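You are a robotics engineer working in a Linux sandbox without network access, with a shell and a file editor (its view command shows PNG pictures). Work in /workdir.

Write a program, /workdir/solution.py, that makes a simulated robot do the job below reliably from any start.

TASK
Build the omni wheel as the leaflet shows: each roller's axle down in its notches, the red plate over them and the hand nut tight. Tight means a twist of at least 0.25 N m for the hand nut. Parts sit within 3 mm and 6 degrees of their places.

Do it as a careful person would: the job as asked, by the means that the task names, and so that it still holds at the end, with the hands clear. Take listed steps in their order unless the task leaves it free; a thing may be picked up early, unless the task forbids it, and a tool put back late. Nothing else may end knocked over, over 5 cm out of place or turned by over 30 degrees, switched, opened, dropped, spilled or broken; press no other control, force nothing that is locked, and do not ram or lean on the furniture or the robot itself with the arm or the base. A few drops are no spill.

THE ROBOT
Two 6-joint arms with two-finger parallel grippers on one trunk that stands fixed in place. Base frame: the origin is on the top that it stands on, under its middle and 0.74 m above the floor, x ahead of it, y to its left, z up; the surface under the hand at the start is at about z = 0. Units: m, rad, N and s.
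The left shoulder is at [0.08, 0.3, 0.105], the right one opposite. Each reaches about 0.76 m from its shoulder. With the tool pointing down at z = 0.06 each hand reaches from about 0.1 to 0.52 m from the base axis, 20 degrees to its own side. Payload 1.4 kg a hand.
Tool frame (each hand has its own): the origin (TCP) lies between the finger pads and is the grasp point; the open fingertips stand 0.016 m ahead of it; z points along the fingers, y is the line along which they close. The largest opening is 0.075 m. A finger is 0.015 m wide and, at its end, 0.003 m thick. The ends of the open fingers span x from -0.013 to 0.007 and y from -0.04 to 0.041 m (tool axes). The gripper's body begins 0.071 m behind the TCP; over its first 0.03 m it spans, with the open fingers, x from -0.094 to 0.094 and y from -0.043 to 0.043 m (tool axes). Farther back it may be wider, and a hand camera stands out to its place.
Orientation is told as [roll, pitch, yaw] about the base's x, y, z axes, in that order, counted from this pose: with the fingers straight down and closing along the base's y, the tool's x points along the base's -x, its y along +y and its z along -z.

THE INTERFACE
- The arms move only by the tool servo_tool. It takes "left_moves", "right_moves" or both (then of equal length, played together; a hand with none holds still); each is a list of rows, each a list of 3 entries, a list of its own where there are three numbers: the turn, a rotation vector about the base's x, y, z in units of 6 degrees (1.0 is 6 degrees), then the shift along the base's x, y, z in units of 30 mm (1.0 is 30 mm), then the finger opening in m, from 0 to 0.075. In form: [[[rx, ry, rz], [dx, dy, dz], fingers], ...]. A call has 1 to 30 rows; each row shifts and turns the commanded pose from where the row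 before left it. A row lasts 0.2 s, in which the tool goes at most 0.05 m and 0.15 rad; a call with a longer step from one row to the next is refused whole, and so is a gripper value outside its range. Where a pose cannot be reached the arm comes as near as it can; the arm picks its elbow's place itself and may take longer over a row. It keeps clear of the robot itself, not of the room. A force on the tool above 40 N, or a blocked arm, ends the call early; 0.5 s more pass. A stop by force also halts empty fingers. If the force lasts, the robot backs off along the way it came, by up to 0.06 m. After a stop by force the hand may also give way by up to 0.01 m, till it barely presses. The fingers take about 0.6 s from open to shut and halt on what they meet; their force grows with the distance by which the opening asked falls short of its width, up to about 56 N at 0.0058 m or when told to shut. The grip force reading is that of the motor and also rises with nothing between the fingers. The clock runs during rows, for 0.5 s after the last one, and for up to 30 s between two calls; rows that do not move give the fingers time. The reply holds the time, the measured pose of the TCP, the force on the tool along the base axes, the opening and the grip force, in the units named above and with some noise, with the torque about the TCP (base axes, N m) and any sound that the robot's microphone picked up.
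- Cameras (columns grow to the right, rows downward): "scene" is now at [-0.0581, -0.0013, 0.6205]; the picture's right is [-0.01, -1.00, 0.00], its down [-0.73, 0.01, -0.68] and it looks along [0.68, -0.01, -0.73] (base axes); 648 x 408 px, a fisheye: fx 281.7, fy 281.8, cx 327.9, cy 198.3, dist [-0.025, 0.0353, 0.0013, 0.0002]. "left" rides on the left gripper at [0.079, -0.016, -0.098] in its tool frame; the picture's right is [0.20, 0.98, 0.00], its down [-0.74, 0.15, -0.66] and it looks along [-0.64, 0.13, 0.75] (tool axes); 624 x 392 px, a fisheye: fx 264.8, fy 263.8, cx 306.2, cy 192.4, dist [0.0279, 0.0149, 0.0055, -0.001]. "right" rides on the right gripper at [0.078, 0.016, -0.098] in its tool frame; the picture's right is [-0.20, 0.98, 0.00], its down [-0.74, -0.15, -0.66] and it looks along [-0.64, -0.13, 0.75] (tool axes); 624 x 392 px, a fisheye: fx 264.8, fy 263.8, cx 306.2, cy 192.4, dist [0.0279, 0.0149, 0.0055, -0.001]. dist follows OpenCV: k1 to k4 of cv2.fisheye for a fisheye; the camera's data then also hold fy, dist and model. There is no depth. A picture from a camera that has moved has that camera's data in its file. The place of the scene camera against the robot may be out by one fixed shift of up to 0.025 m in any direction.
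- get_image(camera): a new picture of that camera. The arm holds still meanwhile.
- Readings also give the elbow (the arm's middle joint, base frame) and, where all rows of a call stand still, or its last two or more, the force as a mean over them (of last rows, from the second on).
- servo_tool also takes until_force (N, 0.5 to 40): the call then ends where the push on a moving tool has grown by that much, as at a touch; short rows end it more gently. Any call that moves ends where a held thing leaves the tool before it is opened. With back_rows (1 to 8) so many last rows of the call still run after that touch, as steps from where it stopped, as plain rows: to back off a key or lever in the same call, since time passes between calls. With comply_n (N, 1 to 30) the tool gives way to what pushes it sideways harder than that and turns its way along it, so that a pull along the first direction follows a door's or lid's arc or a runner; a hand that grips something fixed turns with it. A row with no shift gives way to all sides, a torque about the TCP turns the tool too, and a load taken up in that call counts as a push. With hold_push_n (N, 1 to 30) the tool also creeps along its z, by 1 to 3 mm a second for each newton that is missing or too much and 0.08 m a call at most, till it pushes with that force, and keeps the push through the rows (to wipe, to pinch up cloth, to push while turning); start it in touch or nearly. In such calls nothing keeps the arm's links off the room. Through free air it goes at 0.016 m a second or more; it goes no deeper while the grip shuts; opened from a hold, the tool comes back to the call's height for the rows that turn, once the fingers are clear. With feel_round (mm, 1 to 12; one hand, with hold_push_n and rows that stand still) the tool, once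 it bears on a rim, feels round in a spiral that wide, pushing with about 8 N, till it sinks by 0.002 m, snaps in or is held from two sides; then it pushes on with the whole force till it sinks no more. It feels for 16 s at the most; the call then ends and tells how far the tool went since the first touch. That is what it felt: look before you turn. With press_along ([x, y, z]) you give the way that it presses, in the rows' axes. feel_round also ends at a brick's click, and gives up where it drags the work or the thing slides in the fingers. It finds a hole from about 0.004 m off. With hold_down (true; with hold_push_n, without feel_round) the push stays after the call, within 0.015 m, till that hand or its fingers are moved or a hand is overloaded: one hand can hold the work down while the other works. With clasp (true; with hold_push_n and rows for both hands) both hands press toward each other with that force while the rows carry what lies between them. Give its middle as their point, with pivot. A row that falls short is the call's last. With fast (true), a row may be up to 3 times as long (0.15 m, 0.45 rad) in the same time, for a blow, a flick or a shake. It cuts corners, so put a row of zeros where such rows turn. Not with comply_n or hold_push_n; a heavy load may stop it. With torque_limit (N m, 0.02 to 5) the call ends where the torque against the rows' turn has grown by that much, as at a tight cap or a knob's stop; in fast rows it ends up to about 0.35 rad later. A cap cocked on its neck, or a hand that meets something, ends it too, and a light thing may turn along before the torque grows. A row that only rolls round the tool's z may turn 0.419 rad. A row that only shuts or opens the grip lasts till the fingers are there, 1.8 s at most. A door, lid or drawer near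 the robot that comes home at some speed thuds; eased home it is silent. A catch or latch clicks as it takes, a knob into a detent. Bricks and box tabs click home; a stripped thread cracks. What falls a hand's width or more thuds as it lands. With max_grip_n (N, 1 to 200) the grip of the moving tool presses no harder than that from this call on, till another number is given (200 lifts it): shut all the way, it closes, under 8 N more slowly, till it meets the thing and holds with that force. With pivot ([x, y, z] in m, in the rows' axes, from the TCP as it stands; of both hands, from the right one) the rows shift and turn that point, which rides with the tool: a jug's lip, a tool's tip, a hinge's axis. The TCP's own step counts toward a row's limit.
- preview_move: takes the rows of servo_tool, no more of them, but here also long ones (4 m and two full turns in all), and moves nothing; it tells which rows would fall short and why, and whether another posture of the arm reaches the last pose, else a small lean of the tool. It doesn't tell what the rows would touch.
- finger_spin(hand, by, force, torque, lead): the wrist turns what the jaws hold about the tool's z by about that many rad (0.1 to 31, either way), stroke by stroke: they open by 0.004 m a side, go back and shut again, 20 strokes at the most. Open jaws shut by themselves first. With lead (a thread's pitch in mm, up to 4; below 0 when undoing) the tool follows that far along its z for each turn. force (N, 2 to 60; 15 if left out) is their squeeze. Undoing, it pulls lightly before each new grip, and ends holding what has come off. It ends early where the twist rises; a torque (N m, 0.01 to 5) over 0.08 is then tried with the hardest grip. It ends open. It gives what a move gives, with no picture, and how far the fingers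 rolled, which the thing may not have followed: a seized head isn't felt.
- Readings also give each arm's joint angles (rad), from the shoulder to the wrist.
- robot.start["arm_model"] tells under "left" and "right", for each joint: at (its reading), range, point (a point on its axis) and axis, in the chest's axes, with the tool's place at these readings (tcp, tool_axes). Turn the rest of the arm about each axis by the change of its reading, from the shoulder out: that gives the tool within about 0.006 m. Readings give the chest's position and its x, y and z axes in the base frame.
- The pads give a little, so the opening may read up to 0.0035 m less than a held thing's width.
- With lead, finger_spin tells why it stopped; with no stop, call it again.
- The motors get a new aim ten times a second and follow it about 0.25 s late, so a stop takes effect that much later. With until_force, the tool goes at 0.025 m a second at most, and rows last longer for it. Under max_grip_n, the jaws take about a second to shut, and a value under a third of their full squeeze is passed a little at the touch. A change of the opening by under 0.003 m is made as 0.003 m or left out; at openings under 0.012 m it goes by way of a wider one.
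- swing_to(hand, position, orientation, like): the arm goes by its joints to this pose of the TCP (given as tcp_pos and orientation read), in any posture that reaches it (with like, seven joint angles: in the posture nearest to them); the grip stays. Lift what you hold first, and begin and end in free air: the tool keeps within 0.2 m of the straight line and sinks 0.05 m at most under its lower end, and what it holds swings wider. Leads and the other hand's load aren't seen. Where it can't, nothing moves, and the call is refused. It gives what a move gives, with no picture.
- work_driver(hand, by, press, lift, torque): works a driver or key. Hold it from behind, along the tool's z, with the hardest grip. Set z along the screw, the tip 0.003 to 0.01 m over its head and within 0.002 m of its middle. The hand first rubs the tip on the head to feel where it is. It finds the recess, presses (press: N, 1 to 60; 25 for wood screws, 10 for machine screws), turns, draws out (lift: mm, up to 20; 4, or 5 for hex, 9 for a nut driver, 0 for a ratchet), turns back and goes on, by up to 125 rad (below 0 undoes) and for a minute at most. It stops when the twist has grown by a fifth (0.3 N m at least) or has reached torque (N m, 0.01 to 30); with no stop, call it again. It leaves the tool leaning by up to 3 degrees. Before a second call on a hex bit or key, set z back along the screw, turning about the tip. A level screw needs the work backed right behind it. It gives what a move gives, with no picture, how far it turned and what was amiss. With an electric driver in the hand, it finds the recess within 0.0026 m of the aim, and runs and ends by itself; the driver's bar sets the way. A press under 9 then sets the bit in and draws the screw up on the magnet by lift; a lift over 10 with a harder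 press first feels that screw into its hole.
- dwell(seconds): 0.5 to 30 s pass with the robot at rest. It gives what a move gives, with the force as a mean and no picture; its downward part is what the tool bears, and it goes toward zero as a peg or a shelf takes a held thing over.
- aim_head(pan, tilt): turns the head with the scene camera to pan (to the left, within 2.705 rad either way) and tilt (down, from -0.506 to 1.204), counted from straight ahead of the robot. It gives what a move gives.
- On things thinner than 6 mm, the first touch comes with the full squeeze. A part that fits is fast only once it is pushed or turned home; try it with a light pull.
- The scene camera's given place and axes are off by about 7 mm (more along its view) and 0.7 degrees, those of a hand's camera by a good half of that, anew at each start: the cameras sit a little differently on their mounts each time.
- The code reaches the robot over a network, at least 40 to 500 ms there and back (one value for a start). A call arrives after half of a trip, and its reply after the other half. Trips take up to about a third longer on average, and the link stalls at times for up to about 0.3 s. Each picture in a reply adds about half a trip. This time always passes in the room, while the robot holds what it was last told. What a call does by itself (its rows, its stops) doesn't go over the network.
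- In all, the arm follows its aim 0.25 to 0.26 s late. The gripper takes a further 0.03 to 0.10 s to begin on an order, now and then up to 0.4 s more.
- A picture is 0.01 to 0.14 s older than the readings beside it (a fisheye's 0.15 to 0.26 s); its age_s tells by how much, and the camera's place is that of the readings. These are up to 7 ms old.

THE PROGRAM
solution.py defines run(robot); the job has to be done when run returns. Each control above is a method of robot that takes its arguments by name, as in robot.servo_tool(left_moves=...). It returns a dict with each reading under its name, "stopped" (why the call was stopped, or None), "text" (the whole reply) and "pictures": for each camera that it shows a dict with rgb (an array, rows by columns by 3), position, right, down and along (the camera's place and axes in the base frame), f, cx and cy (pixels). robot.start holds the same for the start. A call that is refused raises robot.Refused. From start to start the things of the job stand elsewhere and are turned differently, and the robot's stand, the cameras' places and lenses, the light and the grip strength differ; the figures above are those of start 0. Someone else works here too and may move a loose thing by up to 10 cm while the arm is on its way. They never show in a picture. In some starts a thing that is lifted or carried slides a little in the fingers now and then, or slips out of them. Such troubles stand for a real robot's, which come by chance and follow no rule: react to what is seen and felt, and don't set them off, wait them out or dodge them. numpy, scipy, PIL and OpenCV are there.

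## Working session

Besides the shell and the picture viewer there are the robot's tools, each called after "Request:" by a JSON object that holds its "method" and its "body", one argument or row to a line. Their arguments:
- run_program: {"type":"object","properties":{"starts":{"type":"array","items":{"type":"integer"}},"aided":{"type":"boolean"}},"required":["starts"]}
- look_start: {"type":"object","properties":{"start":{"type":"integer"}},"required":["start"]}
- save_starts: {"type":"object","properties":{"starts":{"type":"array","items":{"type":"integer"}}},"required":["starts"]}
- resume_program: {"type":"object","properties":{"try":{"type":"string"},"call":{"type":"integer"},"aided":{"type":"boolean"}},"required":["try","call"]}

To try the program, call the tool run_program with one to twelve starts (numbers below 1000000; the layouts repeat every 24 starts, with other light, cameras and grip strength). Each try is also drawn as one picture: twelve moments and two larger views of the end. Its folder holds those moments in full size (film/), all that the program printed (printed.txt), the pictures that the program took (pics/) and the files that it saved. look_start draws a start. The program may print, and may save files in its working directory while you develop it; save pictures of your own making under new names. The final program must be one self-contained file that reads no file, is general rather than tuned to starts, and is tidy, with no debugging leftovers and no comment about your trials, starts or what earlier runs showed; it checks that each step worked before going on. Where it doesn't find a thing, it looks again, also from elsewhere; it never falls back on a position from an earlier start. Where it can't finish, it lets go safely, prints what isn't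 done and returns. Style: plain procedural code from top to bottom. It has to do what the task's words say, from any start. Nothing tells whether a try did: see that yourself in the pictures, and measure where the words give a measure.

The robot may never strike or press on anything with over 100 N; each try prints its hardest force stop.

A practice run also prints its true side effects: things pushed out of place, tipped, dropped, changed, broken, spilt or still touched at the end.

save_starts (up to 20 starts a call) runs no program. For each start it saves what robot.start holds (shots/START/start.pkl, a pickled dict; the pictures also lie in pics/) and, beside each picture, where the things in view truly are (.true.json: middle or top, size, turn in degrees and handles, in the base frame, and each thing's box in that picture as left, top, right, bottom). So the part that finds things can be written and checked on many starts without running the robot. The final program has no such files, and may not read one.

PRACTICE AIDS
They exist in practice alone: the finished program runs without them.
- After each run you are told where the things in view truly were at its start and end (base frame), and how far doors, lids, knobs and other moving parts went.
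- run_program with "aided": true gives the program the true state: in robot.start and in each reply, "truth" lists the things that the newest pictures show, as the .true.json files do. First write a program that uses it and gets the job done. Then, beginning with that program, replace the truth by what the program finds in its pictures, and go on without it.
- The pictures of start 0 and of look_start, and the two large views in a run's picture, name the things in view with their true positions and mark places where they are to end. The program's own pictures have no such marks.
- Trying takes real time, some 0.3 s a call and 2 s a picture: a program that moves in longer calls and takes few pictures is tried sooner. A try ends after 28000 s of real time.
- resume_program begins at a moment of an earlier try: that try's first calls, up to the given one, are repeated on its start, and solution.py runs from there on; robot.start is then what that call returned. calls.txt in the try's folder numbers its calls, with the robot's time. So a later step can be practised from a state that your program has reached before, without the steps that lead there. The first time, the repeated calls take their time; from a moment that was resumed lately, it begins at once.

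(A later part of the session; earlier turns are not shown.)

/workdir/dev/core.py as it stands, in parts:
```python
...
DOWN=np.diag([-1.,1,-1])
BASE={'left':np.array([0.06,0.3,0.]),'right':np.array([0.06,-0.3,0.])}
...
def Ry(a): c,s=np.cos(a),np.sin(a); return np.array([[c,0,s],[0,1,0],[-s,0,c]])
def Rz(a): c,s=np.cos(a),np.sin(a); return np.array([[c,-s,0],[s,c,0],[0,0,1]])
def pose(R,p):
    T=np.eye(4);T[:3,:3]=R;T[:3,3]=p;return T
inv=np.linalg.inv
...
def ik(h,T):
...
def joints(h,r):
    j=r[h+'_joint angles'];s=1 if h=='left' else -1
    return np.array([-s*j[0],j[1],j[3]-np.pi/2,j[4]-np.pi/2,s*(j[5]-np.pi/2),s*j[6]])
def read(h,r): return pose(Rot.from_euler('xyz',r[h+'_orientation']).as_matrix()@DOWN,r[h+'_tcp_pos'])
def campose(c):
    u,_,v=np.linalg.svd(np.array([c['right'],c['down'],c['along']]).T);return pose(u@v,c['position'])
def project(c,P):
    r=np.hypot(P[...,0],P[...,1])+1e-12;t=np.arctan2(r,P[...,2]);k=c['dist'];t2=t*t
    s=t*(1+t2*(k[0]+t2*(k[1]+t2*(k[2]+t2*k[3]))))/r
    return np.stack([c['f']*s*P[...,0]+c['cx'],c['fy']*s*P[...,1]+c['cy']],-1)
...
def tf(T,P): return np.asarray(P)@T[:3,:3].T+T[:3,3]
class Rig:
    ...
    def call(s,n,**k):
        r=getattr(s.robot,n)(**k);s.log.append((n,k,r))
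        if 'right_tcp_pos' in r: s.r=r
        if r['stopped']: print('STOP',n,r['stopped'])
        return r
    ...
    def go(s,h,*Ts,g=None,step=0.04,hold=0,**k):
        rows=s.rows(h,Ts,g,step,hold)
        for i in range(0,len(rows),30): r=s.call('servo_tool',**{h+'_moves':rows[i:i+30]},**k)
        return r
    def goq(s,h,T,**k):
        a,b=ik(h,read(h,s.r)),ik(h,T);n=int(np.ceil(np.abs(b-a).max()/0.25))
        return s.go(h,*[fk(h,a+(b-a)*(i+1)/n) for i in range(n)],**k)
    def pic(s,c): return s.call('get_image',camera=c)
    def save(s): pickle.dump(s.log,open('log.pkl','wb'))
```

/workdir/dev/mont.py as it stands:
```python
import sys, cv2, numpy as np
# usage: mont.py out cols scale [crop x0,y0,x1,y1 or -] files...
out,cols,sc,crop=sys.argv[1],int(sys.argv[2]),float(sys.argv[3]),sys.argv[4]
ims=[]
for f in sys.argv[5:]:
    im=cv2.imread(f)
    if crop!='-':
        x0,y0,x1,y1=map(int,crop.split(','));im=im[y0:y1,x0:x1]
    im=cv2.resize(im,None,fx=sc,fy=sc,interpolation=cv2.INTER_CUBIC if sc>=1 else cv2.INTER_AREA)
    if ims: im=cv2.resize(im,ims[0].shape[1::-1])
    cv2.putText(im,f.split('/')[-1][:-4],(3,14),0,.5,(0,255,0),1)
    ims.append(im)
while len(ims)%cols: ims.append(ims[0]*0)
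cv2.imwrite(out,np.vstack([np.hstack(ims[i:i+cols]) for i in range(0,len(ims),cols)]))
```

```bash
cd /workdir/dev; cat > geo.py <<'E'
from core import *
from scipy.optimize import least_squares
from scipy.ndimage import map_coordinates
np.set_printoptions(precision=2,suppress=True,linewidth=200)
def twist(x): return pose(Rot.from_rotvec(x[3:6]).as_matrix(),x[:3])
def samp(im,uv): return map_coordinates(im,[uv[...,1],uv[...,0]],order=1,mode='nearest')
def seg(a,b,n):
    a,b=np.array(a,float),np.array(b,float);t=(np.arange(n)+1)/(n+1);d=(b-a)/np.linalg.norm(b-a)
    return np.c_[a+t[:,None]*(b-a),np.tile(d,(n,1))]
def star(p,z,notch=True):
    ri,a,u2,g,u3,ro=p[:6];c,s=np.cos(np.pi/8),np.sin(np.pi/8);E=[]
    half=[seg((ri,0,z),(ri,a,z),4),seg((ri,a,z),(u2,g,z),8),seg((u2,g,z),(u2+6 if notch else u3,g,z),3 if notch else 8),seg((u3,g,z),(ro*c,ro*s,z),5)]
    h=np.vstack(half);h=np.vstack([h,h*[1,-1,1,-1,1,1]])
    E=np.vstack([np.c_[h[:,:3]@Rz(k*np.pi/4).T,h[:,3:]@Rz(k*np.pi/4).T] for k in range(8)])
    return E[:,:3]/1000,E[:,3:]
def normals(c,T,P,D):
    uv=project(c,tf(T,P));t=project(c,tf(T,P+1e-4*D))-uv;t/=np.linalg.norm(t,axis=1)[:,None]
    return uv,np.c_[-t[:,1],t[:,0]]
def search(im,uv,n,rng):
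    s=np.arange(-rng-1,rng+1.01,0.25);pr=samp(im,uv[:,None]+s[None,:,None]*n[:,None]);g=pr[:,:-4]-pr[:,4:];s=s[2:-2]
    k=np.argmax((g*np.exp(-.5*(s/rng)**2))[:,1:-1],1)+1;i=np.arange(len(k))
    w=np.clip(g-0.5*g[i,k][:,None],0,None)*(np.abs(s-s[k][:,None])<1.6)
    off=(w*s).sum(1)/(w.sum(1)+1e-9)
    ok=(g[i,k]>4)&(uv[:,0]>5)&(uv[:,0]<im.shape[1]-5)&(uv[:,1]>5)&(uv[:,1]<im.shape[0]-5)
    return uv+off[:,None]*n,ok
def fit(c,im,T,P,D,rngs=(5,3,2,1.5),coarse=25):
    if coarse:
        b=cv2.GaussianBlur(im,(0,0),1.5);gx,gy=cv2.Sobel(b,-1,1,0),cv2.Sobel(b,-1,0,1);m=np.hypot(gx,gy)+20;gx/=m;gy/=m;best=(-9,None)
        for yaw in np.radians(np.arange(-8,9,2)):
          for dz in (-.006,0,.006):
            S=np.array([(x,y,dz) for x in np.arange(-coarse,coarse+1,1.5)/1000 for y in np.arange(-coarse,coarse+1,1.5)/1000])
            Q=P[::2]@Rz(yaw).T;uv,n=normals(c,T,Q,D[::2]@Rz(yaw).T);U=project(c,tf(T,Q[None]+S[:,None]))
            sc=-(samp(gx,U)*n[:,0]+samp(gy,U)*n[:,1]).mean(1);k=sc.argmax()
            if sc[k]>best[0]: best=(sc[k],T@pose(Rz(yaw),S[k]))
        T=best[1]
    for r in rngs:
        uv,n=normals(c,T,P,D);m,ok=search(im,uv,n,r)
        f=lambda x:(((project(c,tf(T@twist(x),P))-m)*n).sum(1))[ok]
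        o=least_squares(f,np.zeros(6),loss='cauchy',f_scale=r/5,x_scale=[.001]*3+[.02]*3);T=T@twist(o.x)
    res=((project(c,tf(T,P))-m)*n).sum(1)
    return T,m,n,ok&(abs(res)<1),res
def rect(c,T,z,half=70,res=0.1):
    g=np.arange(-half,half,res)/1000;X,Y=np.meshgrid(g,-g);uv=project(c,tf(T,np.dstack([X,Y,X*0+z/1000]))).astype(np.float32)
    return cv2.remap(c['rgb'][:,:,::-1],uv[...,0],uv[...,1],cv2.INTER_CUBIC)
def views(run,name):
    L=pickle.load(open(f'../runs/{run}/log.pkl','rb'));V=[]
    for n,k,r in L:
        if 'right_tcp_pos' in r: last=r
        if n=='get_image' and k['camera']!='scene':
            h=k['camera'];c=r['pictures'][h];tt=[t for t in r['truth'] if name in t['name']];F=read(h,last)
            if not tt: continue
            t=min(tt,key=lambda t:np.linalg.norm(t['centre']-F[:3,3]))
            V.append(dict(h=h,c=c,W=pose(Rz(np.radians(t['yaw'])),t['centre'][:2]+[0]),F=F,r=last,t=t))
    return V
if __name__=='__main__':
    p=np.array([30,9.5,45,16,62,64.]);V=views('005_start9','hub')+views('005_start21','hub')
    for v in V: v['T']=inv(campose(v['c']))@v['W'];v['im']=v['c']['rgb'].astype(np.float32)@np.float32([.6,.4,0])
    for it in range(4):
        P,D=star(p,16)
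        for v in V: v['T'],v['m'],v['n'],v['ok'],v['res']=fit(v['c'],v['im'],v['T'],P,D,coarse=25 if it==0 else 0,rngs=(5,3,3) if it<2 else (2,1.5))
        for k in range(3):
            A=[];b=[]
            for v in V:
                ok=abs(v['res'])<(2.5 if it<2 else 0.8)
                f=lambda x:(((project(v['c'],tf(v['T']@twist(x[:6]),star(p+np.r_[x[6:],0],16)[0]))-v['m'])*v['n']).sum(1))[ok]
                r=f(np.zeros(11));J=np.array([(f(e*1e-6)-r)/1e-6 for e in np.eye(11)]).T;N=np.eye(len(r))-J[:,:6]@np.linalg.pinv(J[:,:6]);A.append(N@J[:,6:]);b.append(N@r)
            p[:5]-=np.linalg.lstsq(np.vstack(A),np.hstack(b))[0]
        print(p,np.mean([v['ok'].mean() for v in V]),np.mean([v['res'][v['ok']].std() for v in V]))
    for v in V:
        E=campose(v['c'])@v['T'];print((E[:3,3]-v['W'][:3,3])*1000,np.degrees(Rot.from_matrix(E[:3,:3]@v['W'][:3,:3].T).as_rotvec()),round(v['ok'].mean(),2),round(v['res'][v['ok']].std(),2),ik('right',v['F']))
    pickle.dump(V,open('hubviews.pkl','wb'))
    R=[rect(v['c'],v['T']@pose(Rz(k*np.pi/2),[0,0,0]),16,res=.14) for v in V[:24] for k in range(4)]
    cv2.imwrite('m.png',np.median(R,0))
E
time python3 geo.py
```

```text
[30.11  8.99 44.12 15.09 62.1  64.  ] 0.6644270833333333 0.3397142699315222
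[30.11  9.03 43.52 14.89 62.22 64.  ] 0.9471354166666667 0.21760179086900922
[30.11  9.04 43.49 14.88 62.24 64.  ] 0.9469791666666667 0.17003678276783477
[30.11  9.04 43.49 14.88 62.24 64.  ] 0.9469791666666667 0.16948319175538626
[-1.61 -3.8  10.08] [ 0.89 -2.11 -1.23] 0.96 0.13 [-0.22  0.25  0.25 -0.25  0.13  0.18]
[-2.76 -1.11 11.49] [ 0.75 -2.09 -1.24] 0.97 0.17 [-0.27  0.1   0.4  -0.39  0.16 -0.2 ]
[-0.84 -1.71 11.7 ] [ 0.33 -2.   -1.46] 0.96 0.15 [-0.43  0.27  0.3  -0.23  0.2  -0.47]
[ 1.8   5.07 11.87] [ 0.64 -2.03 -1.  ] 0.97 0.15 [-0.32  0.15  0.36 -0.29  0.08 -1.05]
[ 1.05 -4.16 15.91] [-0.44 -2.31 -1.77] 0.97 0.13 [-0.71 -0.04  0.59 -0.28  0.31 -1.06]
[ 2.04 -1.66 16.34] [-0.18 -2.27 -0.8 ] 1.0 0.14 [-0.68 -0.07  0.6  -0.38  0.35 -1.14]
[ 2.13  2.35 13.73] [ 0.33 -2.05 -0.95] 0.96 0.12 [-0.47  0.05  0.43 -0.26  0.12 -1.06]
[-0.84 -2.08 14.15] [ 0.11 -2.27 -1.03] 0.99 0.14 [-0.55  0.05  0.47 -0.37  0.3  -0.71]
[-0.3   2.71 12.06] [ 0.66 -2.12 -0.79] 0.96 0.14 [-0.34  0.16  0.3  -0.31  0.15 -0.66]
[-1.25 -2.5   0.83] [ 0.25 -1.84 -1.28] 0.59 0.53 [-0.39  0.24  0.3  -0.26  0.2  -0.31]
[-2.64 -1.04 12.9 ] [ 0.52 -2.47 -0.26] 0.94 0.17 [-0.3  -0.17  0.57 -0.53  0.13 -0.15]
[-3.62  5.41 10.44] [ 1.37 -1.81 -0.72] 0.93 0.11 [ 0.07  0.06  0.34 -0.35 -0.19 -0.24]
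[-2.15  2.53 10.52] [ 1.33 -1.97 -0.92] 0.95 0.13 [ 0.06  0.04  0.34 -0.36 -0.12  0.04]
[-0.92  1.26 10.51] [ 1.48 -2.16 -0.5 ] 0.93 0.15 [ 0.07 -0.08  0.46 -0.46  0.01  0.31]
[ 1.96 -4.25 10.91] [ 1.21 -2.37 -0.72] 0.93 0.13 [-0.06 -0.1   0.46 -0.45  0.18  0.71]
[-3.1   6.07  7.98] [ 1.87 -1.49 -0.85] 0.97 0.15 [ 0.44  0.18  0.34 -0.28 -0.24  0.48]
[ 4.62 -4.77 10.27] [ 1.31 -2.3  -1.04] 0.98 0.18 [-0.   -0.1   0.5  -0.33  0.17  1.24]
[-3.83  7.26  9.23] [ 2.46 -1.05 -0.74] 0.98 0.15 [ 0.64 -0.13  0.71 -0.44 -0.34  0.84]
[ 2.03  5.57 13.3 ] [ 2.6  -1.66 -0.51] 0.99 0.13 [ 0.48 -0.44  0.79 -0.47 -0.18  1.31]
[-0.92  8.7   8.78] [ 2.41 -1.06 -0.69] 0.96 0.14 [ 0.63 -0.12  0.64 -0.42 -0.29  1.12]
[ 3.38 -0.44  9.66] [ 1.85 -1.88 -1.17] 0.93 0.17 [ 0.21 -0.03  0.49 -0.41 -0.07  1.12]
[-0.53  2.01 11.9 ] [ 1.68 -2.15 -0.53] 0.98 0.17 [ 0.23 -0.19  0.57 -0.47 -0.13  0.63]
[-1.32 -0.99 11.39] [ 1.35 -2.17 -0.84] 0.97 0.16 [ 0.05 -0.16  0.55 -0.5  -0.02  0.37]
[-1.44 -0.71  8.81] [ 1.13 -1.92 -1.34] 0.97 0.13 [-0.11  0.35  0.12 -0.2   0.11  0.07]
[-2.9   1.52 11.54] [ 1.08 -2.15 -0.65] 1.0 0.16 [-0.05 -0.05  0.44 -0.38  0.01  0.01]
[-2.37  2.03 11.37] [ 1.13 -2.02 -0.58] 0.96 0.16 [-0.   -0.06  0.42 -0.39 -0.09  0.03]
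[-0.88  0.7  11.54] [ 1.1  -2.32 -0.78] 0.83 0.16 [-0.02 -0.07  0.41 -0.46 -0.14  0.05]
[-0.28  1.72 12.14] [ 1.04 -2.21 -0.37] 0.72 0.16 [-0.01 -0.11  0.4  -0.49 -0.25  0.14]
[-0.68  1.83 12.19] [ 1.05 -2.22 -0.45] 0.78 0.15 [-0.03 -0.1   0.4  -0.46 -0.29  0.08]
[-0.45  1.47 13.  ] [ 1.04 -2.19 -0.6 ] 0.92 0.13 [-0.01 -0.11  0.39 -0.4  -0.37  0.14]
[-4.8   8.85  2.98] [ 0.6  -1.73 -2.68] 0.96 0.18 [ 0.66  0.6  -0.27 -0.1   0.14  0.14]
[-3.63 11.12  3.97] [ 0.97 -1.44 -3.09] 0.98 0.17 [ 0.64  0.47 -0.07 -0.29  0.17 -0.26]
[-0.36  9.77  1.89] [ 0.37 -1.65 -2.91] 1.0 0.17 [ 0.51  0.61 -0.21 -0.09  0.23 -0.57]
[ 1.58 13.93  1.57] [ 0.79 -1.96 -2.84] 0.97 0.17 [ 0.59  0.5  -0.12 -0.17  0.1  -1.12]
[7.06 5.77 3.91] [ 0.12 -1.45 -2.97] 0.95 0.17 [ 0.32  0.24  0.28 -0.32  0.35 -1.26]
[6.37 9.27 5.5 ] [ 0.54 -1.34 -2.7 ] 1.0 0.19 [ 0.36  0.22  0.28 -0.42  0.37 -1.34]
[ 4.22 11.54  2.62] [ 0.58 -1.79 -2.81] 0.95 0.17 [ 0.49  0.39  0.02 -0.2   0.16 -1.17]
[ 3.55 10.16  4.72] [ 0.6  -1.43 -2.97] 0.97 0.18 [ 0.43  0.37  0.08 -0.34  0.32 -0.86]
[-0.4  14.37  3.21] [ 0.82 -1.59 -2.81] 0.94 0.19 [ 0.58  0.52 -0.2  -0.18  0.15 -0.74]
[-1.95  9.81  2.52] [ 0.44 -1.43 -2.79] 0.95 0.19 [ 0.53  0.58 -0.17 -0.14  0.24 -0.4 ]
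[-1.54 13.29  6.65] [ 1.63 -1.45 -2.87] 0.93 0.16 [ 0.62  0.2   0.2  -0.54  0.11 -0.24]
[-6.32 14.41  3.27] [ 2.17 -1.98 -2.92] 0.97 0.17 [ 0.89  0.42 -0.11 -0.26 -0.18 -0.21]
[-6.47 12.21  3.86] [ 2.01 -1.89 -3.11] 0.93 0.17 [ 0.88  0.42 -0.12 -0.27 -0.13  0.07]
[-6.67 10.84  5.11] [ 1.94 -1.5  -3.2 ] 0.95 0.17 [ 0.88  0.29  0.05 -0.42  0.02  0.34]
[-4.46  8.01  5.94] [ 1.45 -1.44 -3.13] 0.94 0.2 [ 0.79  0.27  0.06 -0.42  0.17  0.71]
[-11.22   7.32   4.33] [ 2.69 -2.27 -2.71] 0.99 0.18 [ 1.17  0.5  -0.1  -0.19 -0.26  0.61]
[-2.89  2.38  5.27] [ 1.18 -1.95 -3.06] 0.97 0.22 [ 0.83  0.28  0.09 -0.3   0.17  1.23]
[-8.68  5.34  8.08] [ 3.7  -1.78 -2.79] 0.94 0.19 [ 1.28  0.14  0.43 -0.51 -0.36  1.07]
[-2.86  4.78  9.78] [ 3.34 -1.65 -3.33] 1.0 0.17 [ 1.14 -0.07  0.53 -0.61 -0.16  1.49]
[-7.58  6.    8.26] [ 3.46 -1.68 -2.78] 0.97 0.2 [ 1.27  0.16  0.35 -0.47 -0.31  1.34]
[-3.93  5.64  5.11] [ 1.98 -2.16 -3.12] 0.95 0.19 [ 0.98  0.33  0.06 -0.34 -0.07  1.18]
[-6.46  9.07  6.16] [ 2.47 -1.98 -3.13] 0.94 0.19 [ 1.    0.18  0.22 -0.5  -0.13  0.71]
[-5.76  9.82  5.59] [ 2.09 -1.57 -3.3 ] 1.0 0.18 [ 0.87  0.21  0.17 -0.49 -0.01  0.39]
[-8.64 12.36  2.84] [ 1.96 -2.   -2.93] 0.99 0.17 [ 0.92  0.46 -0.1  -0.25 -0.14 -0.12]
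[-5.47 11.15  5.21] [ 1.81 -1.6  -3.16] 0.98 0.17 [ 0.82  0.32  0.03 -0.34 -0.01 -0.01]
[-6.73 13.65  4.35] [ 1.85 -1.66 -2.97] 0.98 0.17 [ 0.83  0.34  0.03 -0.38 -0.02 -0.11]
[-4.63 14.46  4.27] [ 2.23 -1.8  -3.3 ] 0.95 0.17 [ 0.84  0.32  0.02 -0.41 -0.09 -0.13]
[-6.14 16.48  4.49] [ 2.49 -1.69 -3.18] 0.92 0.17 [ 0.88  0.33 -0.02 -0.41 -0.11 -0.24]
[-5.19 16.1   4.54] [ 2.48 -1.66 -3.21] 0.93 0.16 [ 0.86  0.31  0.   -0.42 -0.09 -0.28]
[-7.5  17.19  4.53] [ 2.45 -1.43 -3.15] 0.95 0.16 [ 0.89  0.33 -0.01 -0.43 -0.03 -0.36][ WARN:0@47.672] global loadsave.cpp:1063 imwrite_ Unsupported depth image for selected encoder is fallbacked to CV_8U.

real	0m47.979s
user	0m44.929s
sys	0m4.028s
```

View /workdir/dev/m.png

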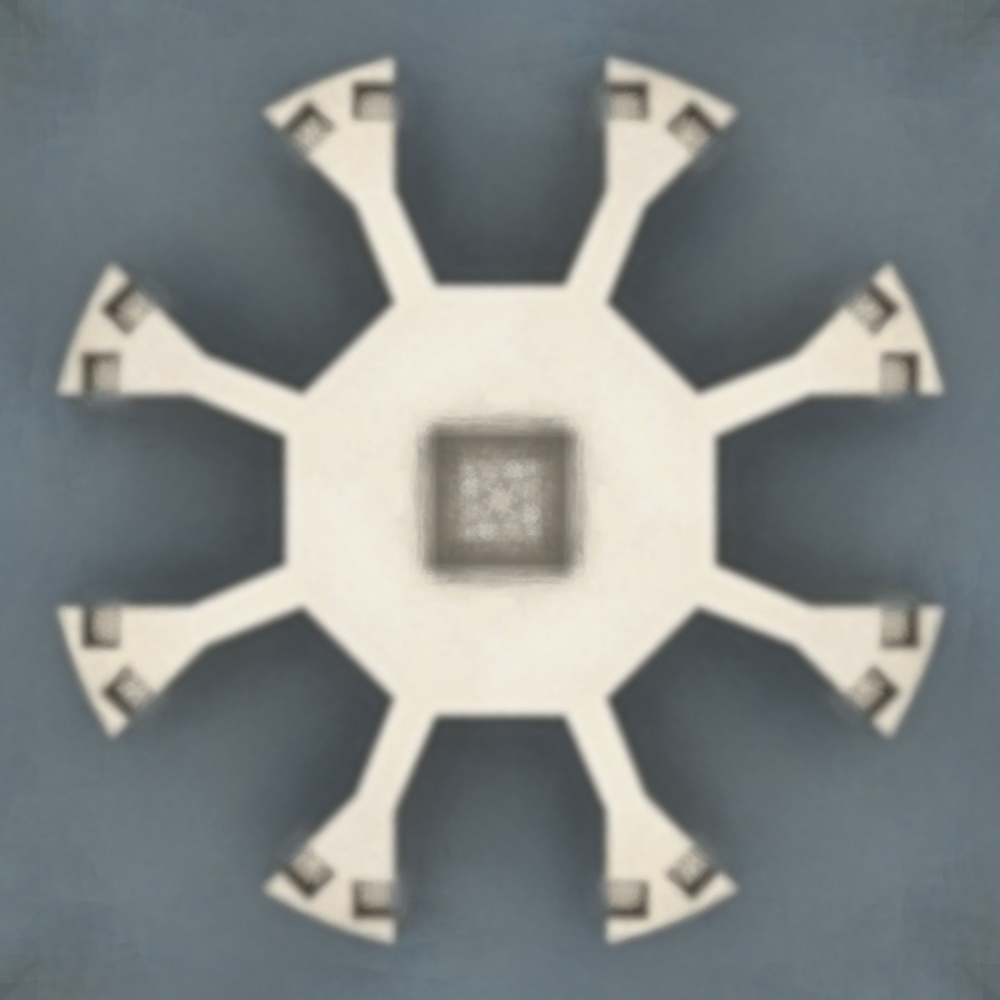

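```bash
cd /workdir/dev; cat > cal1.py <<'E'
from geo import *
V=pickle.load(open('hubviews.pkl','rb'))
def log6(T): return np.r_[T[:3,3],Rot.from_matrix(T[:3,:3]).as_rotvec()]
def gravity(q):
    def U(q):
        R=Rz(q[0])@Ry(q[1]);e=R@[0,0,.264];R=R@Ry(q[2]);w=e+R@[.245,0,.06];R=R@Ry(q[3]);c=w+R@[0,0,-.074];R=R@Rx(q[4])@Rz(q[5])@DOWN
        return 9.81*(1.4*e[2]/2+1.0*(e[2]+w[2])/2+0.45*(w[2]+c[2])/2+0.4*c[2]+0.7*(c+R@[0.01,0,.07])[2])
    return np.array([(U(q+d*1e-5)-U(q))/1e-5 for d in np.eye(6)])
for Vs in (V[:30],V[30:]):
  Vs=[v for v in Vs if v['ok'].mean()>0.7]
  X=inv(Vs[0]['F'])@campose(Vs[0]['c'])
  print('X jitter',np.std([log6(inv(X)@inv(v['F'])@campose(v['c'])) for v in Vs],0)*1000)
  for v in Vs: v['q']=ik('right',campose(v['c'])@inv(X));v['g']=gravity(v['q'])
  print(np.std([v['q']-joints('right',v['r']) for v in Vs],0)*1000)
  for sg in (1e-6,0.02):
    def f(x,raw=False):
        r=[]
        for v in Vs:
            T=v['T']@pose(np.eye(3),[0,0,.016]);T[:3,3]*=1+x[12]
            E=fk('right',v['q']+x[:6]-x[17:23]*v['g'])@twist(x[6:12])@X@T
            r.append(np.r_[(E[:3,3]-v['W'][:3,3]-x[13:16]-[0,0,.016])*1000,np.degrees(Rot.from_matrix(E[:3,:3]@v['W'][:3,:3].T).as_rotvec()-[0,0,x[16]])])
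        if raw: return np.array(r)
        return np.r_[(np.array(r)/[.3,.3,.3,.2,.2,.2]).ravel(),x/np.r_[[.03]*6,[.004]*3,[.01]*3,.05,.0003,.0003,.005,.005,[sg]*6]]
    o=least_squares(f,np.zeros(23));x=o.x;sd=np.sqrt(np.diag(inv(o.jac.T@o.jac)))
    print('dq',np.degrees(x[:6]),np.degrees(sd[:6]),'\ncam',x[6:9]*1000,np.degrees(x[9:12]),sd[6:9]*1000,'scale',x[12],sd[12],'hub',x[13:16]*1000,sd[15]*1000,np.degrees(x[16]),'\ncompl',x[17:]*1000,sd[17:]*1000)
    print('res',f(x,True).std(0))
print(f(x,True))
E
time python3 cal1.py
```

```text
X jitter [0.4  0.31 0.22 1.29 1.02 1.45]
[1.72 1.77 1.77 0.95 1.13 2.03]
dq [ 0.66  0.13 -2.51  4.32 -1.62  0.02] [0.09 0.08 0.2  0.21 0.03 0.55] 
cam [-2.45  3.96  6.31] [-0.42  0.11 -0.06] [0.18 0.42 0.39] scale 0.05442704530756408 0.0024053696905621596 hub [-5.64  0.2   8.77] 0.7663411091154909 -0.042191430253474396 
compl [-0. -0.  0.  0. -0.  0.] [0. 0. 0. 0. 0. 0.]
res [0.87 0.81 0.39 0.14 0.13 0.22]
dq [ 0.65  2.97 -0.18  2.58 -1.51 -0.13] [0.09 0.18 0.34 0.26 0.04 0.55] 
cam [-0.49  3.94  7.83] [-0.21  0.16 -0.05] [0.22 0.44 0.74] scale 0.07385499385746168 0.0026596285741374054 hub [-2.82  0.15 -3.98] 1.3256574838201047 -0.19364286824454435 
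compl [-0.   -6.34 -5.6  23.37  1.88  7.88] [20.    0.38  1.33  1.64  5.38 19.04]
res [0.49 0.64 0.39 0.12 0.39 0.21]
X jitter [0.44 0.47 0.35 2.04 1.95 1.54]
[1.81 1.42 2.01 1.75 1.37 2.26]
dq [-1.49  0.51 -0.48  2.62  0.35  2.82] [0.06 0.08 0.18 0.2  0.03 0.55] 
cam [ 0.94 -2.75 -5.91] [ 0.18 -0.28 -0.27] [0.25 0.45 0.65] scale 0.05163997296288218 0.0034465858695711033 hub [-3.88 -3.62  3.91] 0.8887676990806623 -1.4730544725869947 
compl [ 0. -0.  0.  0. -0. -0.] [0. 0. 0. 0. 0. 0.]
res [0.85 0.79 0.5  0.15 0.22 0.14]
dq [-1.45  3.88 -0.71  1.72  0.38  2.84] [0.06 0.2  0.38 0.24 0.03 0.55] 
cam [ 1.48 -2.92  1.18] [ 0.35 -0.21 -0.27] [0.3  0.46 0.95] scale 0.05149731964681309 0.003799049278500964 hub [-1.12 -0.75 -9.99] 1.4001144763991922 -1.3857777751838891 
compl [-0.   -4.54 -0.18 27.87 11.4  -2.86] [20.    0.27  1.48  1.69  5.64 19.45]
res [0.48 0.48 0.36 0.27 0.26 0.15]
[[-0.72  0.31 -0.12  0.59 -0.43  0.19]
 [-0.27 -0.39  0.38  0.25  0.06 -0.13]
 [ 0.1  -0.6  -0.37  0.66 -0.41 -0.08]
 [-0.44  0.21 -0.24  0.29  0.02  0.13]
 [ 0.94 -0.75 -0.5   0.05  0.49 -0.08]
 [-0.38  0.37  0.02  0.04  0.66  0.22]
 [-0.23  0.42 -0.58  0.2   0.31  0.16]
 [ 0.51 -0.79  0.12  0.15  0.17 -0.06]
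 [-0.74  0.21  0.03  0.21  0.05  0.18]
 [-0.4  -0.25 -0.38  0.56 -0.22  0.05]
 [-0.43  0.55  0.03 -0.33  0.61  0.11]
 [-0.2  -0.26  0.11  0.1   0.03  0.08]
 [-0.04 -0.62  0.15  0.13 -0.02 -0.07]
 [ 0.37  0.19 -0.17 -0.05  0.11 -0.16]
 [ 0.12  0.13 -0.09 -0.04  0.09 -0.19]
 [-0.6   0.12  0.46  0.85 -0.36  0.17]
 [-0.11 -0.27 -0.53  0.34 -0.16 -0.2 ]
 [-0.53  0.86  0.91  0.27  0.13  0.13]
 [ 0.6  -0.76 -0.1  -0.24  0.35 -0.22]
 [-0.55  0.26  0.94  0.21  0.24  0.18]
 [ 0.28 -0.63 -0.16  0.31 -0.15 -0.1 ]
 [-0.15  0.51 -0.08 -0.21 -0.11 -0.04]
 [ 0.1  -0.27 -0.39 -0.2   0.23 -0.25]
 [-0.6  -0.02  0.05  0.23 -0.13  0.08]
 [ 0.33 -0.13  0.03  0.07  0.24 -0.12]
 [-0.46  1.14 -0.07 -0.02  0.14  0.07]
 [ 0.89 -0.14 -0.14 -0.06  0.1  -0.26]
 [ 0.48 -0.02  0.42 -0.05  0.13 -0.15]
 [ 0.72 -0.41  0.01 -0.05  0.21 -0.18]
 [ 0.29  0.27  0.24 -0.01  0.2  -0.12]]
real	0m2.056s
user	0m2.082s
sys	0m0.136s
```

```bash
cd /workdir; cat > solution.py <<'E'
import sys; sys.path.insert(0,'/workdir/dev')
from core import *
def run(robot):
    g=Rig(robot);rng=np.random.default_rng(1)
    def where(name,near):
        return min([np.array(t['centre']) for t in g.log[-1][2]['truth'] if name in t['name']],key=lambda c:np.linalg.norm(c[:2]-near))*[1,1,0]
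    for h in ('left','right'):
        g.go(h,pose(Ry(0.5)@DOWN,BASE[h]*[1,1.5,1]+[0.2,0,0.1]))
        for w in (0.075,0.06,0.045,0.03,0.015,0.0,0.075):
            g.go(h,read(h,g.r),g=w,hold=2);g.pic(h)
    for h,name,near in [('right','plate',(0,0)),('left','nut',(0,0)),('left','rubber',(0.27,0.44)),('right','hub',(0,0))]:
        g.pic('scene');p=where(name,near);az=np.arctan2(*(p-BASE[h])[1::-1])
        g.goq(h,pose(Rz(az)@DOWN,p+[0,0,0.08]));g.call('dwell',seconds=2);g.pic('scene');p=where(name,near);az=np.arctan2(*(p-BASE[h])[1::-1])
        for yaw in np.linspace(-1.2,1.2,4):
          for pitch in (0.5,0,-0.3,-0.6):
            R=Rz(az+yaw)@Ry(pitch)@DOWN;big=name in('hub','plate')
            off={0.5:[0.04,0,0.06],0:[0.01,0,0.05],-0.3:[-0.02,0,0.045],-0.6:[-0.02,0,0.045]}[pitch] if big else {0.5:[0.015,0,0.04],0:[0.0,0,0.04],-0.3:[0.01,0,0.04],-0.6:[0.03,0,0.035]}[pitch]
            T=pose(R,p+Rz(az+yaw)@off+[0,0,0.012*(name=='hub')]);q=ik(h,T)
            if q is None or q[3]>-0.05: continue
            g.go(h,T,step=0.02);g.pic(h)
        g.go(h,pose(Rz(az)@DOWN,p+[0,0,0.12]))
    g.goq('left',pose(Rz(-1.57)@Ry(-0.5)@DOWN,[0.22,0.12,0.22]))
    for yaw in (1.57,0,-0.8):
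        g.goq('right',pose(Rz(yaw)@DOWN,[0.22,-0.13,0.08]));g.pic('left');g.pic('scene')
    g.save()
E
```

```text
(no output)
```

Request:
{"method": "run_program", "body": {
  "starts": [13],
  "aided": true
}}

```text
start 13: the program ran to its end; ended at 183 s after 172 calls; force stops 0; side effects: none; picture: runs/007_start13/film.png
truly, at the start (base frame, m): omni wheel hub middle [0.188, -0.052, 0.026], turned 31.0 degrees; rubber roller middle [0.438, 0.279, 0.012], turned -174.0 degrees; rubber roller middle [0.35, 0.048, 0.012], turned -6.0 degrees; rubber roller middle [0.27, 0.434, 0.012], turned 167.0 degrees; rubber roller middle [0.056, 0.09, 0.012], turned 126.0 degrees; rubber roller middle [0.228, -0.32, 0.012], turned 120.0 degrees; rubber roller middle [0.365, -0.122, 0.012], turned 91.0 degrees; rubber roller middle [0.331, -0.059, 0.012], turned 130.0 degrees; rubber roller middle [0.395, -0.286, 0.012], turned 105.0 degrees; clamp plate middle [0.364, -0.422, 0.009], turned 73.0 degrees; hand nut middle [0.445, 0.408, 0.009], turned 129.0 degrees; roller rack middle [0.342, 0.18, 0.004], turned -111.0 degrees; roller rack middle [0.254, -0.215, 0.004], turned -90.0 degrees; leaflet middle [0.567, -0.005, 0.133], turned -83.0 degrees
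truly, at the end (base frame, m): omni wheel hub middle [0.188, -0.052, 0.026], turned 31.0 degrees; rubber roller middle [0.438, 0.279, 0.012], turned -174.0 degrees; rubber roller middle [0.35, 0.048, 0.012], turned -6.0 degrees; rubber roller middle [0.27, 0.434, 0.012], turned 167.0 degrees; rubber roller middle [0.056, 0.09, 0.012], turned 126.0 degrees; rubber roller middle [0.228, -0.32, 0.012], turned 120.0 degrees; rubber roller middle [0.365, -0.122, 0.012], turned 91.0 degrees; rubber roller middle [0.331, -0.059, 0.012], turned 130.0 degrees; rubber roller middle [0.395, -0.286, 0.012], turned 105.0 degrees; clamp plate middle [0.364, -0.422, 0.009], turned 73.0 degrees; hand nut middle [0.445, 0.408, 0.009], turned 129.0 degrees; roller rack middle [0.254, -0.215, 0.004], turned -90.0 degrees; roller rack middle [0.342, 0.18, 0.004], turned -111.0 degrees; leaflet middle [0.567, -0.005, 0.133], turned -83.0 degrees
```

```bash
cd /workdir; ls runs/007_start13/pics/*.png | xargs -n1 basename | tr '\n' ' '
```

```text
000_left.png 000_right.png 000_scene.png 003_left.png 005_left.png 008_left.png 010_left.png 012_left.png 015_left.png 017_left.png 021_right.png 023_right.png 025_right.png 028_right.png 030_right.png 032_right.png 035_right.png 036_scene.png 039_scene.png 041_right.png 043_right.png 046_right.png 048_right.png 050_right.png 053_right.png 055_right.png 057_right.png 060_right.png 062_right.png 064_right.png 067_right.png 069_right.png 071_right.png 074_scene.png 077_scene.png 079_left.png 081_left.png 084_left.png 086_left.png 088_left.png 091_left.png 093_left.png 095_left.png 098_left.png 100_left.png 102_left.png 105_left.png 107_scene.png 110_scene.png 112_left.png 114_left.png 117_left.png 119_left.png 121_left.png 124_left.png 126_left.png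 128_left.png 131_left.png 133_left.png 135_left.png 137_left.png 140_left.png 142_left.png 144_left.png 146_left.png 149_scene.png 152_scene.png 154_right.png 156_right.png 158_right.png 161_right.png 163_right.png 165_right.png 167_right.png 170_right.png 172_right.png 174_right.png 176_right.png 178_right.png 181_right.png 183_right.png 188_left.png 189_scene.png 191_left.png 192_scene.png 194_left.png 195_scene.png 
```

```bash
cd /workdir; p=runs/007_start13/pics; python3 dev/mont.py dev/m.png 3 0.85 - $p/021_right.png $p/028_right.png $p/032_right.png $p/188_left.png $p/191_left.png $p/194_left.png $p/189_scene.png $p/192_scene.png $p/195_scene.png; python3 dev/mont.py dev/m2.png 3 2 170,0,440,200 $p/048_right.png $p/055_right.png $p/084_left.png $p/119_left.png $p/124_left.png $p/146_left.png $p/161_right.png $p/167_right.png $p/183_right.png
```

```text
(no output)
```

View /workdir/dev/m.png

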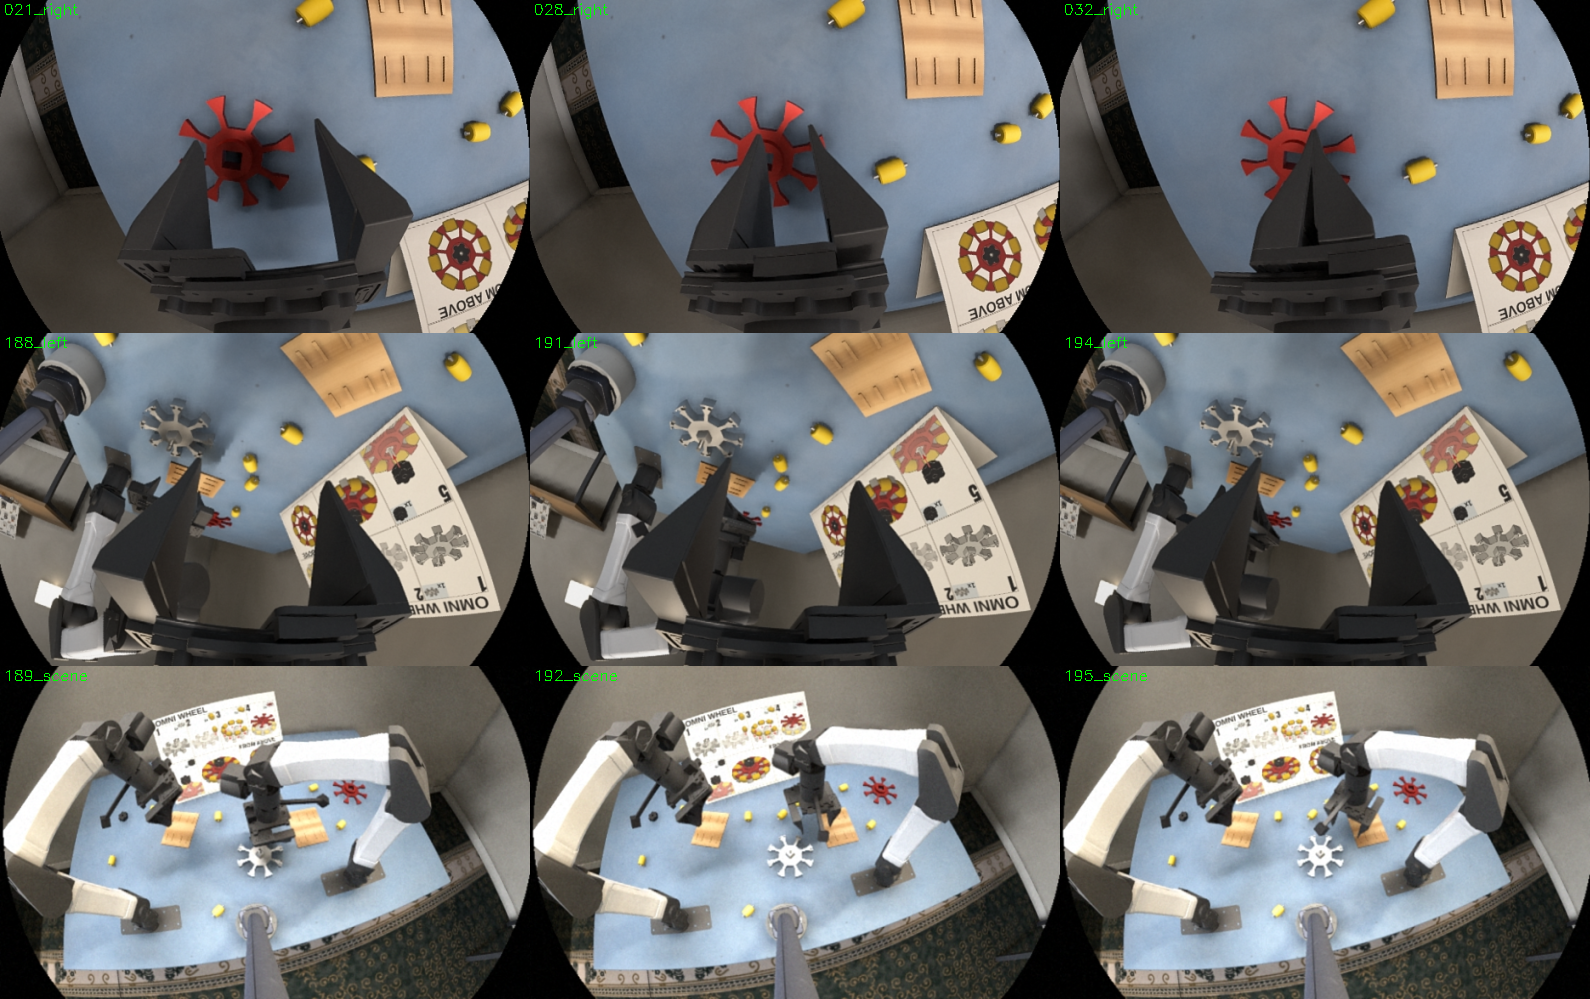

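View /workdir/dev/m2.png

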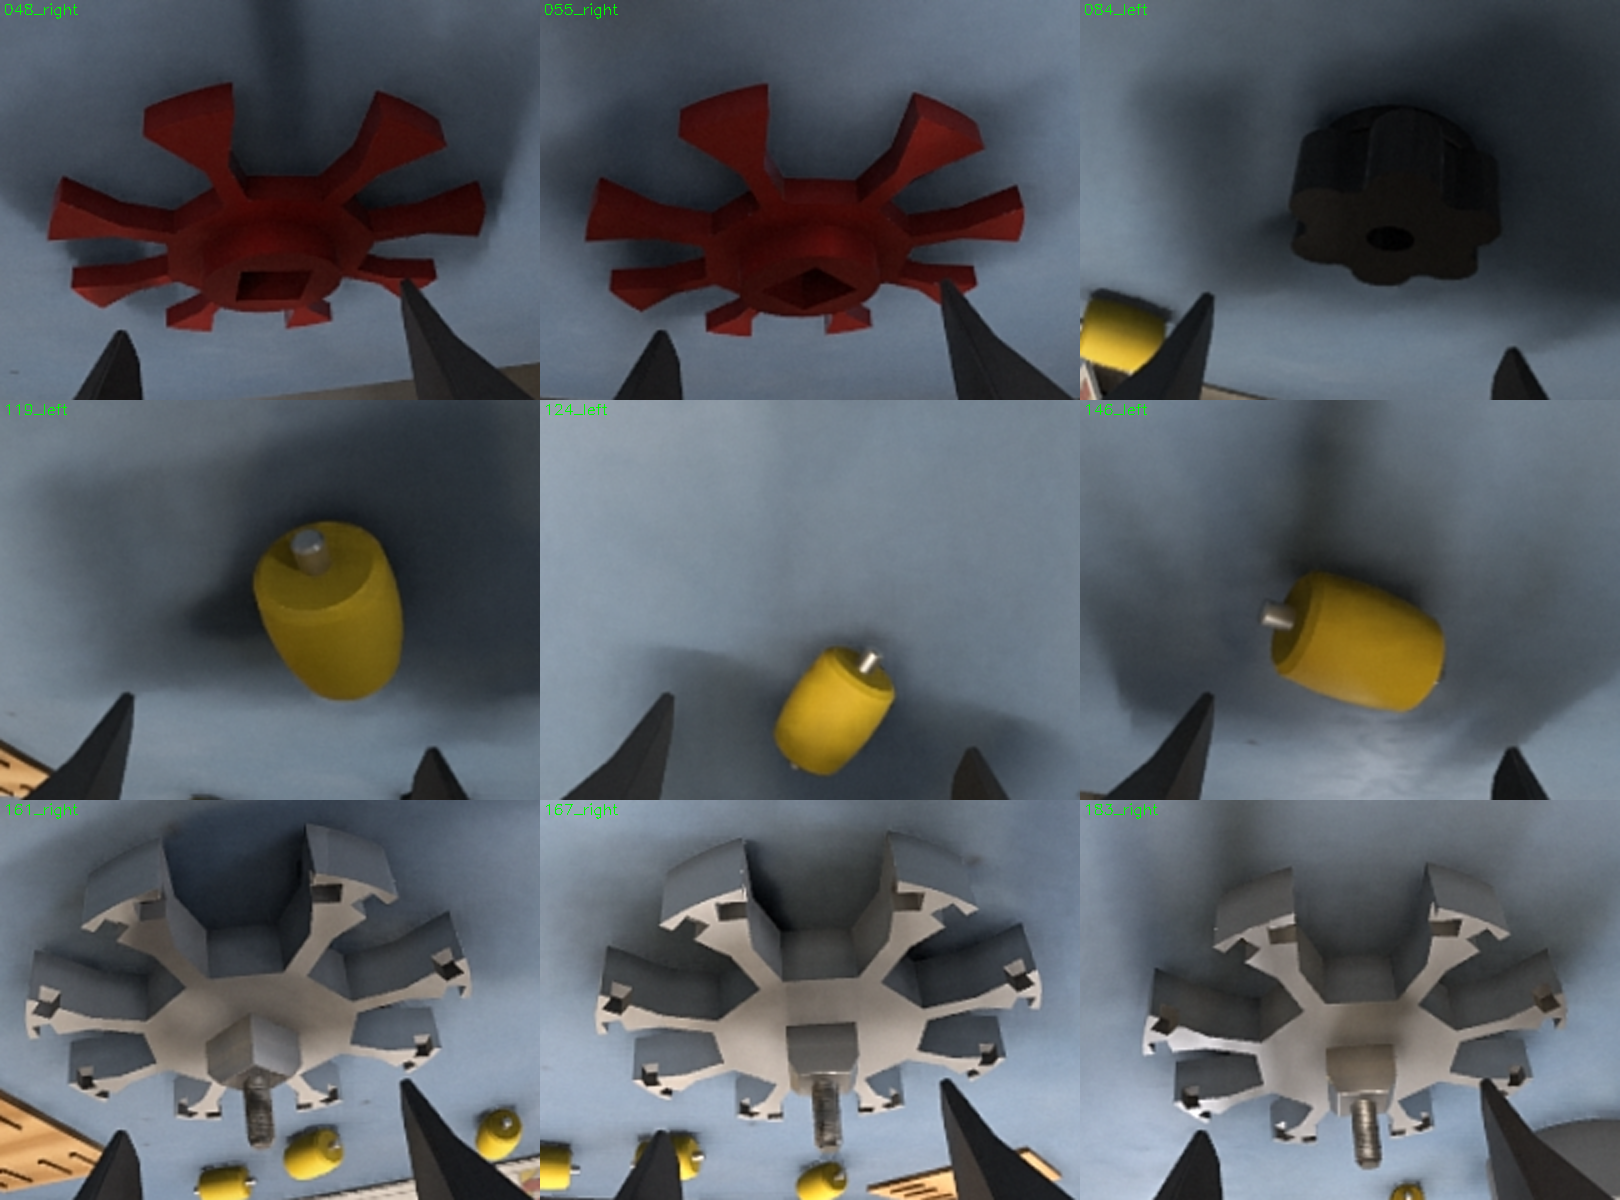

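```bash
cd /workdir/dev; cat > geo2.py <<'E'
from geo import *
p=np.array([30.11,9.04,43.49,14.88,62.24,64.])*66/64
def grid(im,x0,x1,y0,y1,res):
    im=im.copy()
    for x in range(int(x0),int(x1)+1):
        u=int((x-x0)/res);cv2.line(im,(u,0),(u,8 if x%5==0 else 3),(0,255,0))
        if x%10==0: cv2.putText(im,str(x),(u-6,20),0,.35,(0,255,0))
    for y in range(int(y0),int(y1)+1):
        u=int((y1-y)/res);cv2.line(im,(0,u),(8 if y%5==0 else 3,u),(0,255,0))
        if y%5==0:
            cv2.putText(im,str(y),(10,u+4),0,.35,(0,255,0));im[min(u,len(im)-1),::10]=(0,255,0)
    return im
def vert(c,T,u,x0=-25,x1=25,z0=-5,z1=57,res=0.1,gain=1.):
    Y,Z=np.meshgrid(np.arange(x0,x1,res),np.arange(z1,z0,-res));uv=project(c,tf(T,np.dstack([Y*0+u,Y,Z])/1000)).astype(np.float32)
    return grid(cv2.convertScaleAbs(cv2.remap(c['rgb'][:,:,::-1],uv[...,0],uv[...,1],cv2.INTER_CUBIC),alpha=gain),x0,x1,z0,z1,res)
if __name__=='__main__':
    V=[v for v in views('007_start13','hub') if v['h']=='right'][-14:]
    P,D=star(p,20)
    for v in V:
        v['im']=v['c']['rgb'].astype(np.float32)@np.float32([.6,.4,0])
        v['T'],v['m'],v['n'],v['ok'],v['res']=fit(v['c'],v['im'],inv(campose(v['c']))@v['W'],P,D,rngs=(8,6,5,3,2,1.5))
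        print(round(v['ok'].mean(),2),inv(v['T'])[:3,3]*1000)
    pickle.dump(V,open('hub13.pkl','wb'))
    v=V[6];c=inv(v['T'])[:3,3];T=v['T']@pose(Rz(np.round(np.arctan2(c[1],c[0])/(np.pi/2))*np.pi/2),[0,0,0])
    cv2.imwrite('m.png',np.vstack([np.hstack([vert(v['c'],T,u,gain=1.4) for u in (0,10,31)]),np.hstack([vert(v['c'],T,u,z1=30,gain=1.4) for u in (54.7,60.3,64)])]))
E
python3 geo2.py
```

```text
1.0 [ 27.42   4.26 200.57]
0.97 [-38.51  54.75 164.4 ]
0.86 [-85.88  88.8  131.41]
0.95 [-98.25  98.33 102.38]
0.98 [-69.48   6.75 165.7 ]
0.91 [-120.61   -0.49  135.04]
0.98 [-139.84   -5.81  100.95]
0.98 [-52.53 -45.79 170.81]
0.92 [-82.9  -87.94 138.97]
0.91 [ -94.74 -104.93  103.32]
0.99 [-18.88  19.08 204.47]
0.96 [ -1.35 -61.37 175.43]
0.91 [   7.08 -125.42  140.56]
0.91 [  12.72 -143.23  107.5 ]
```

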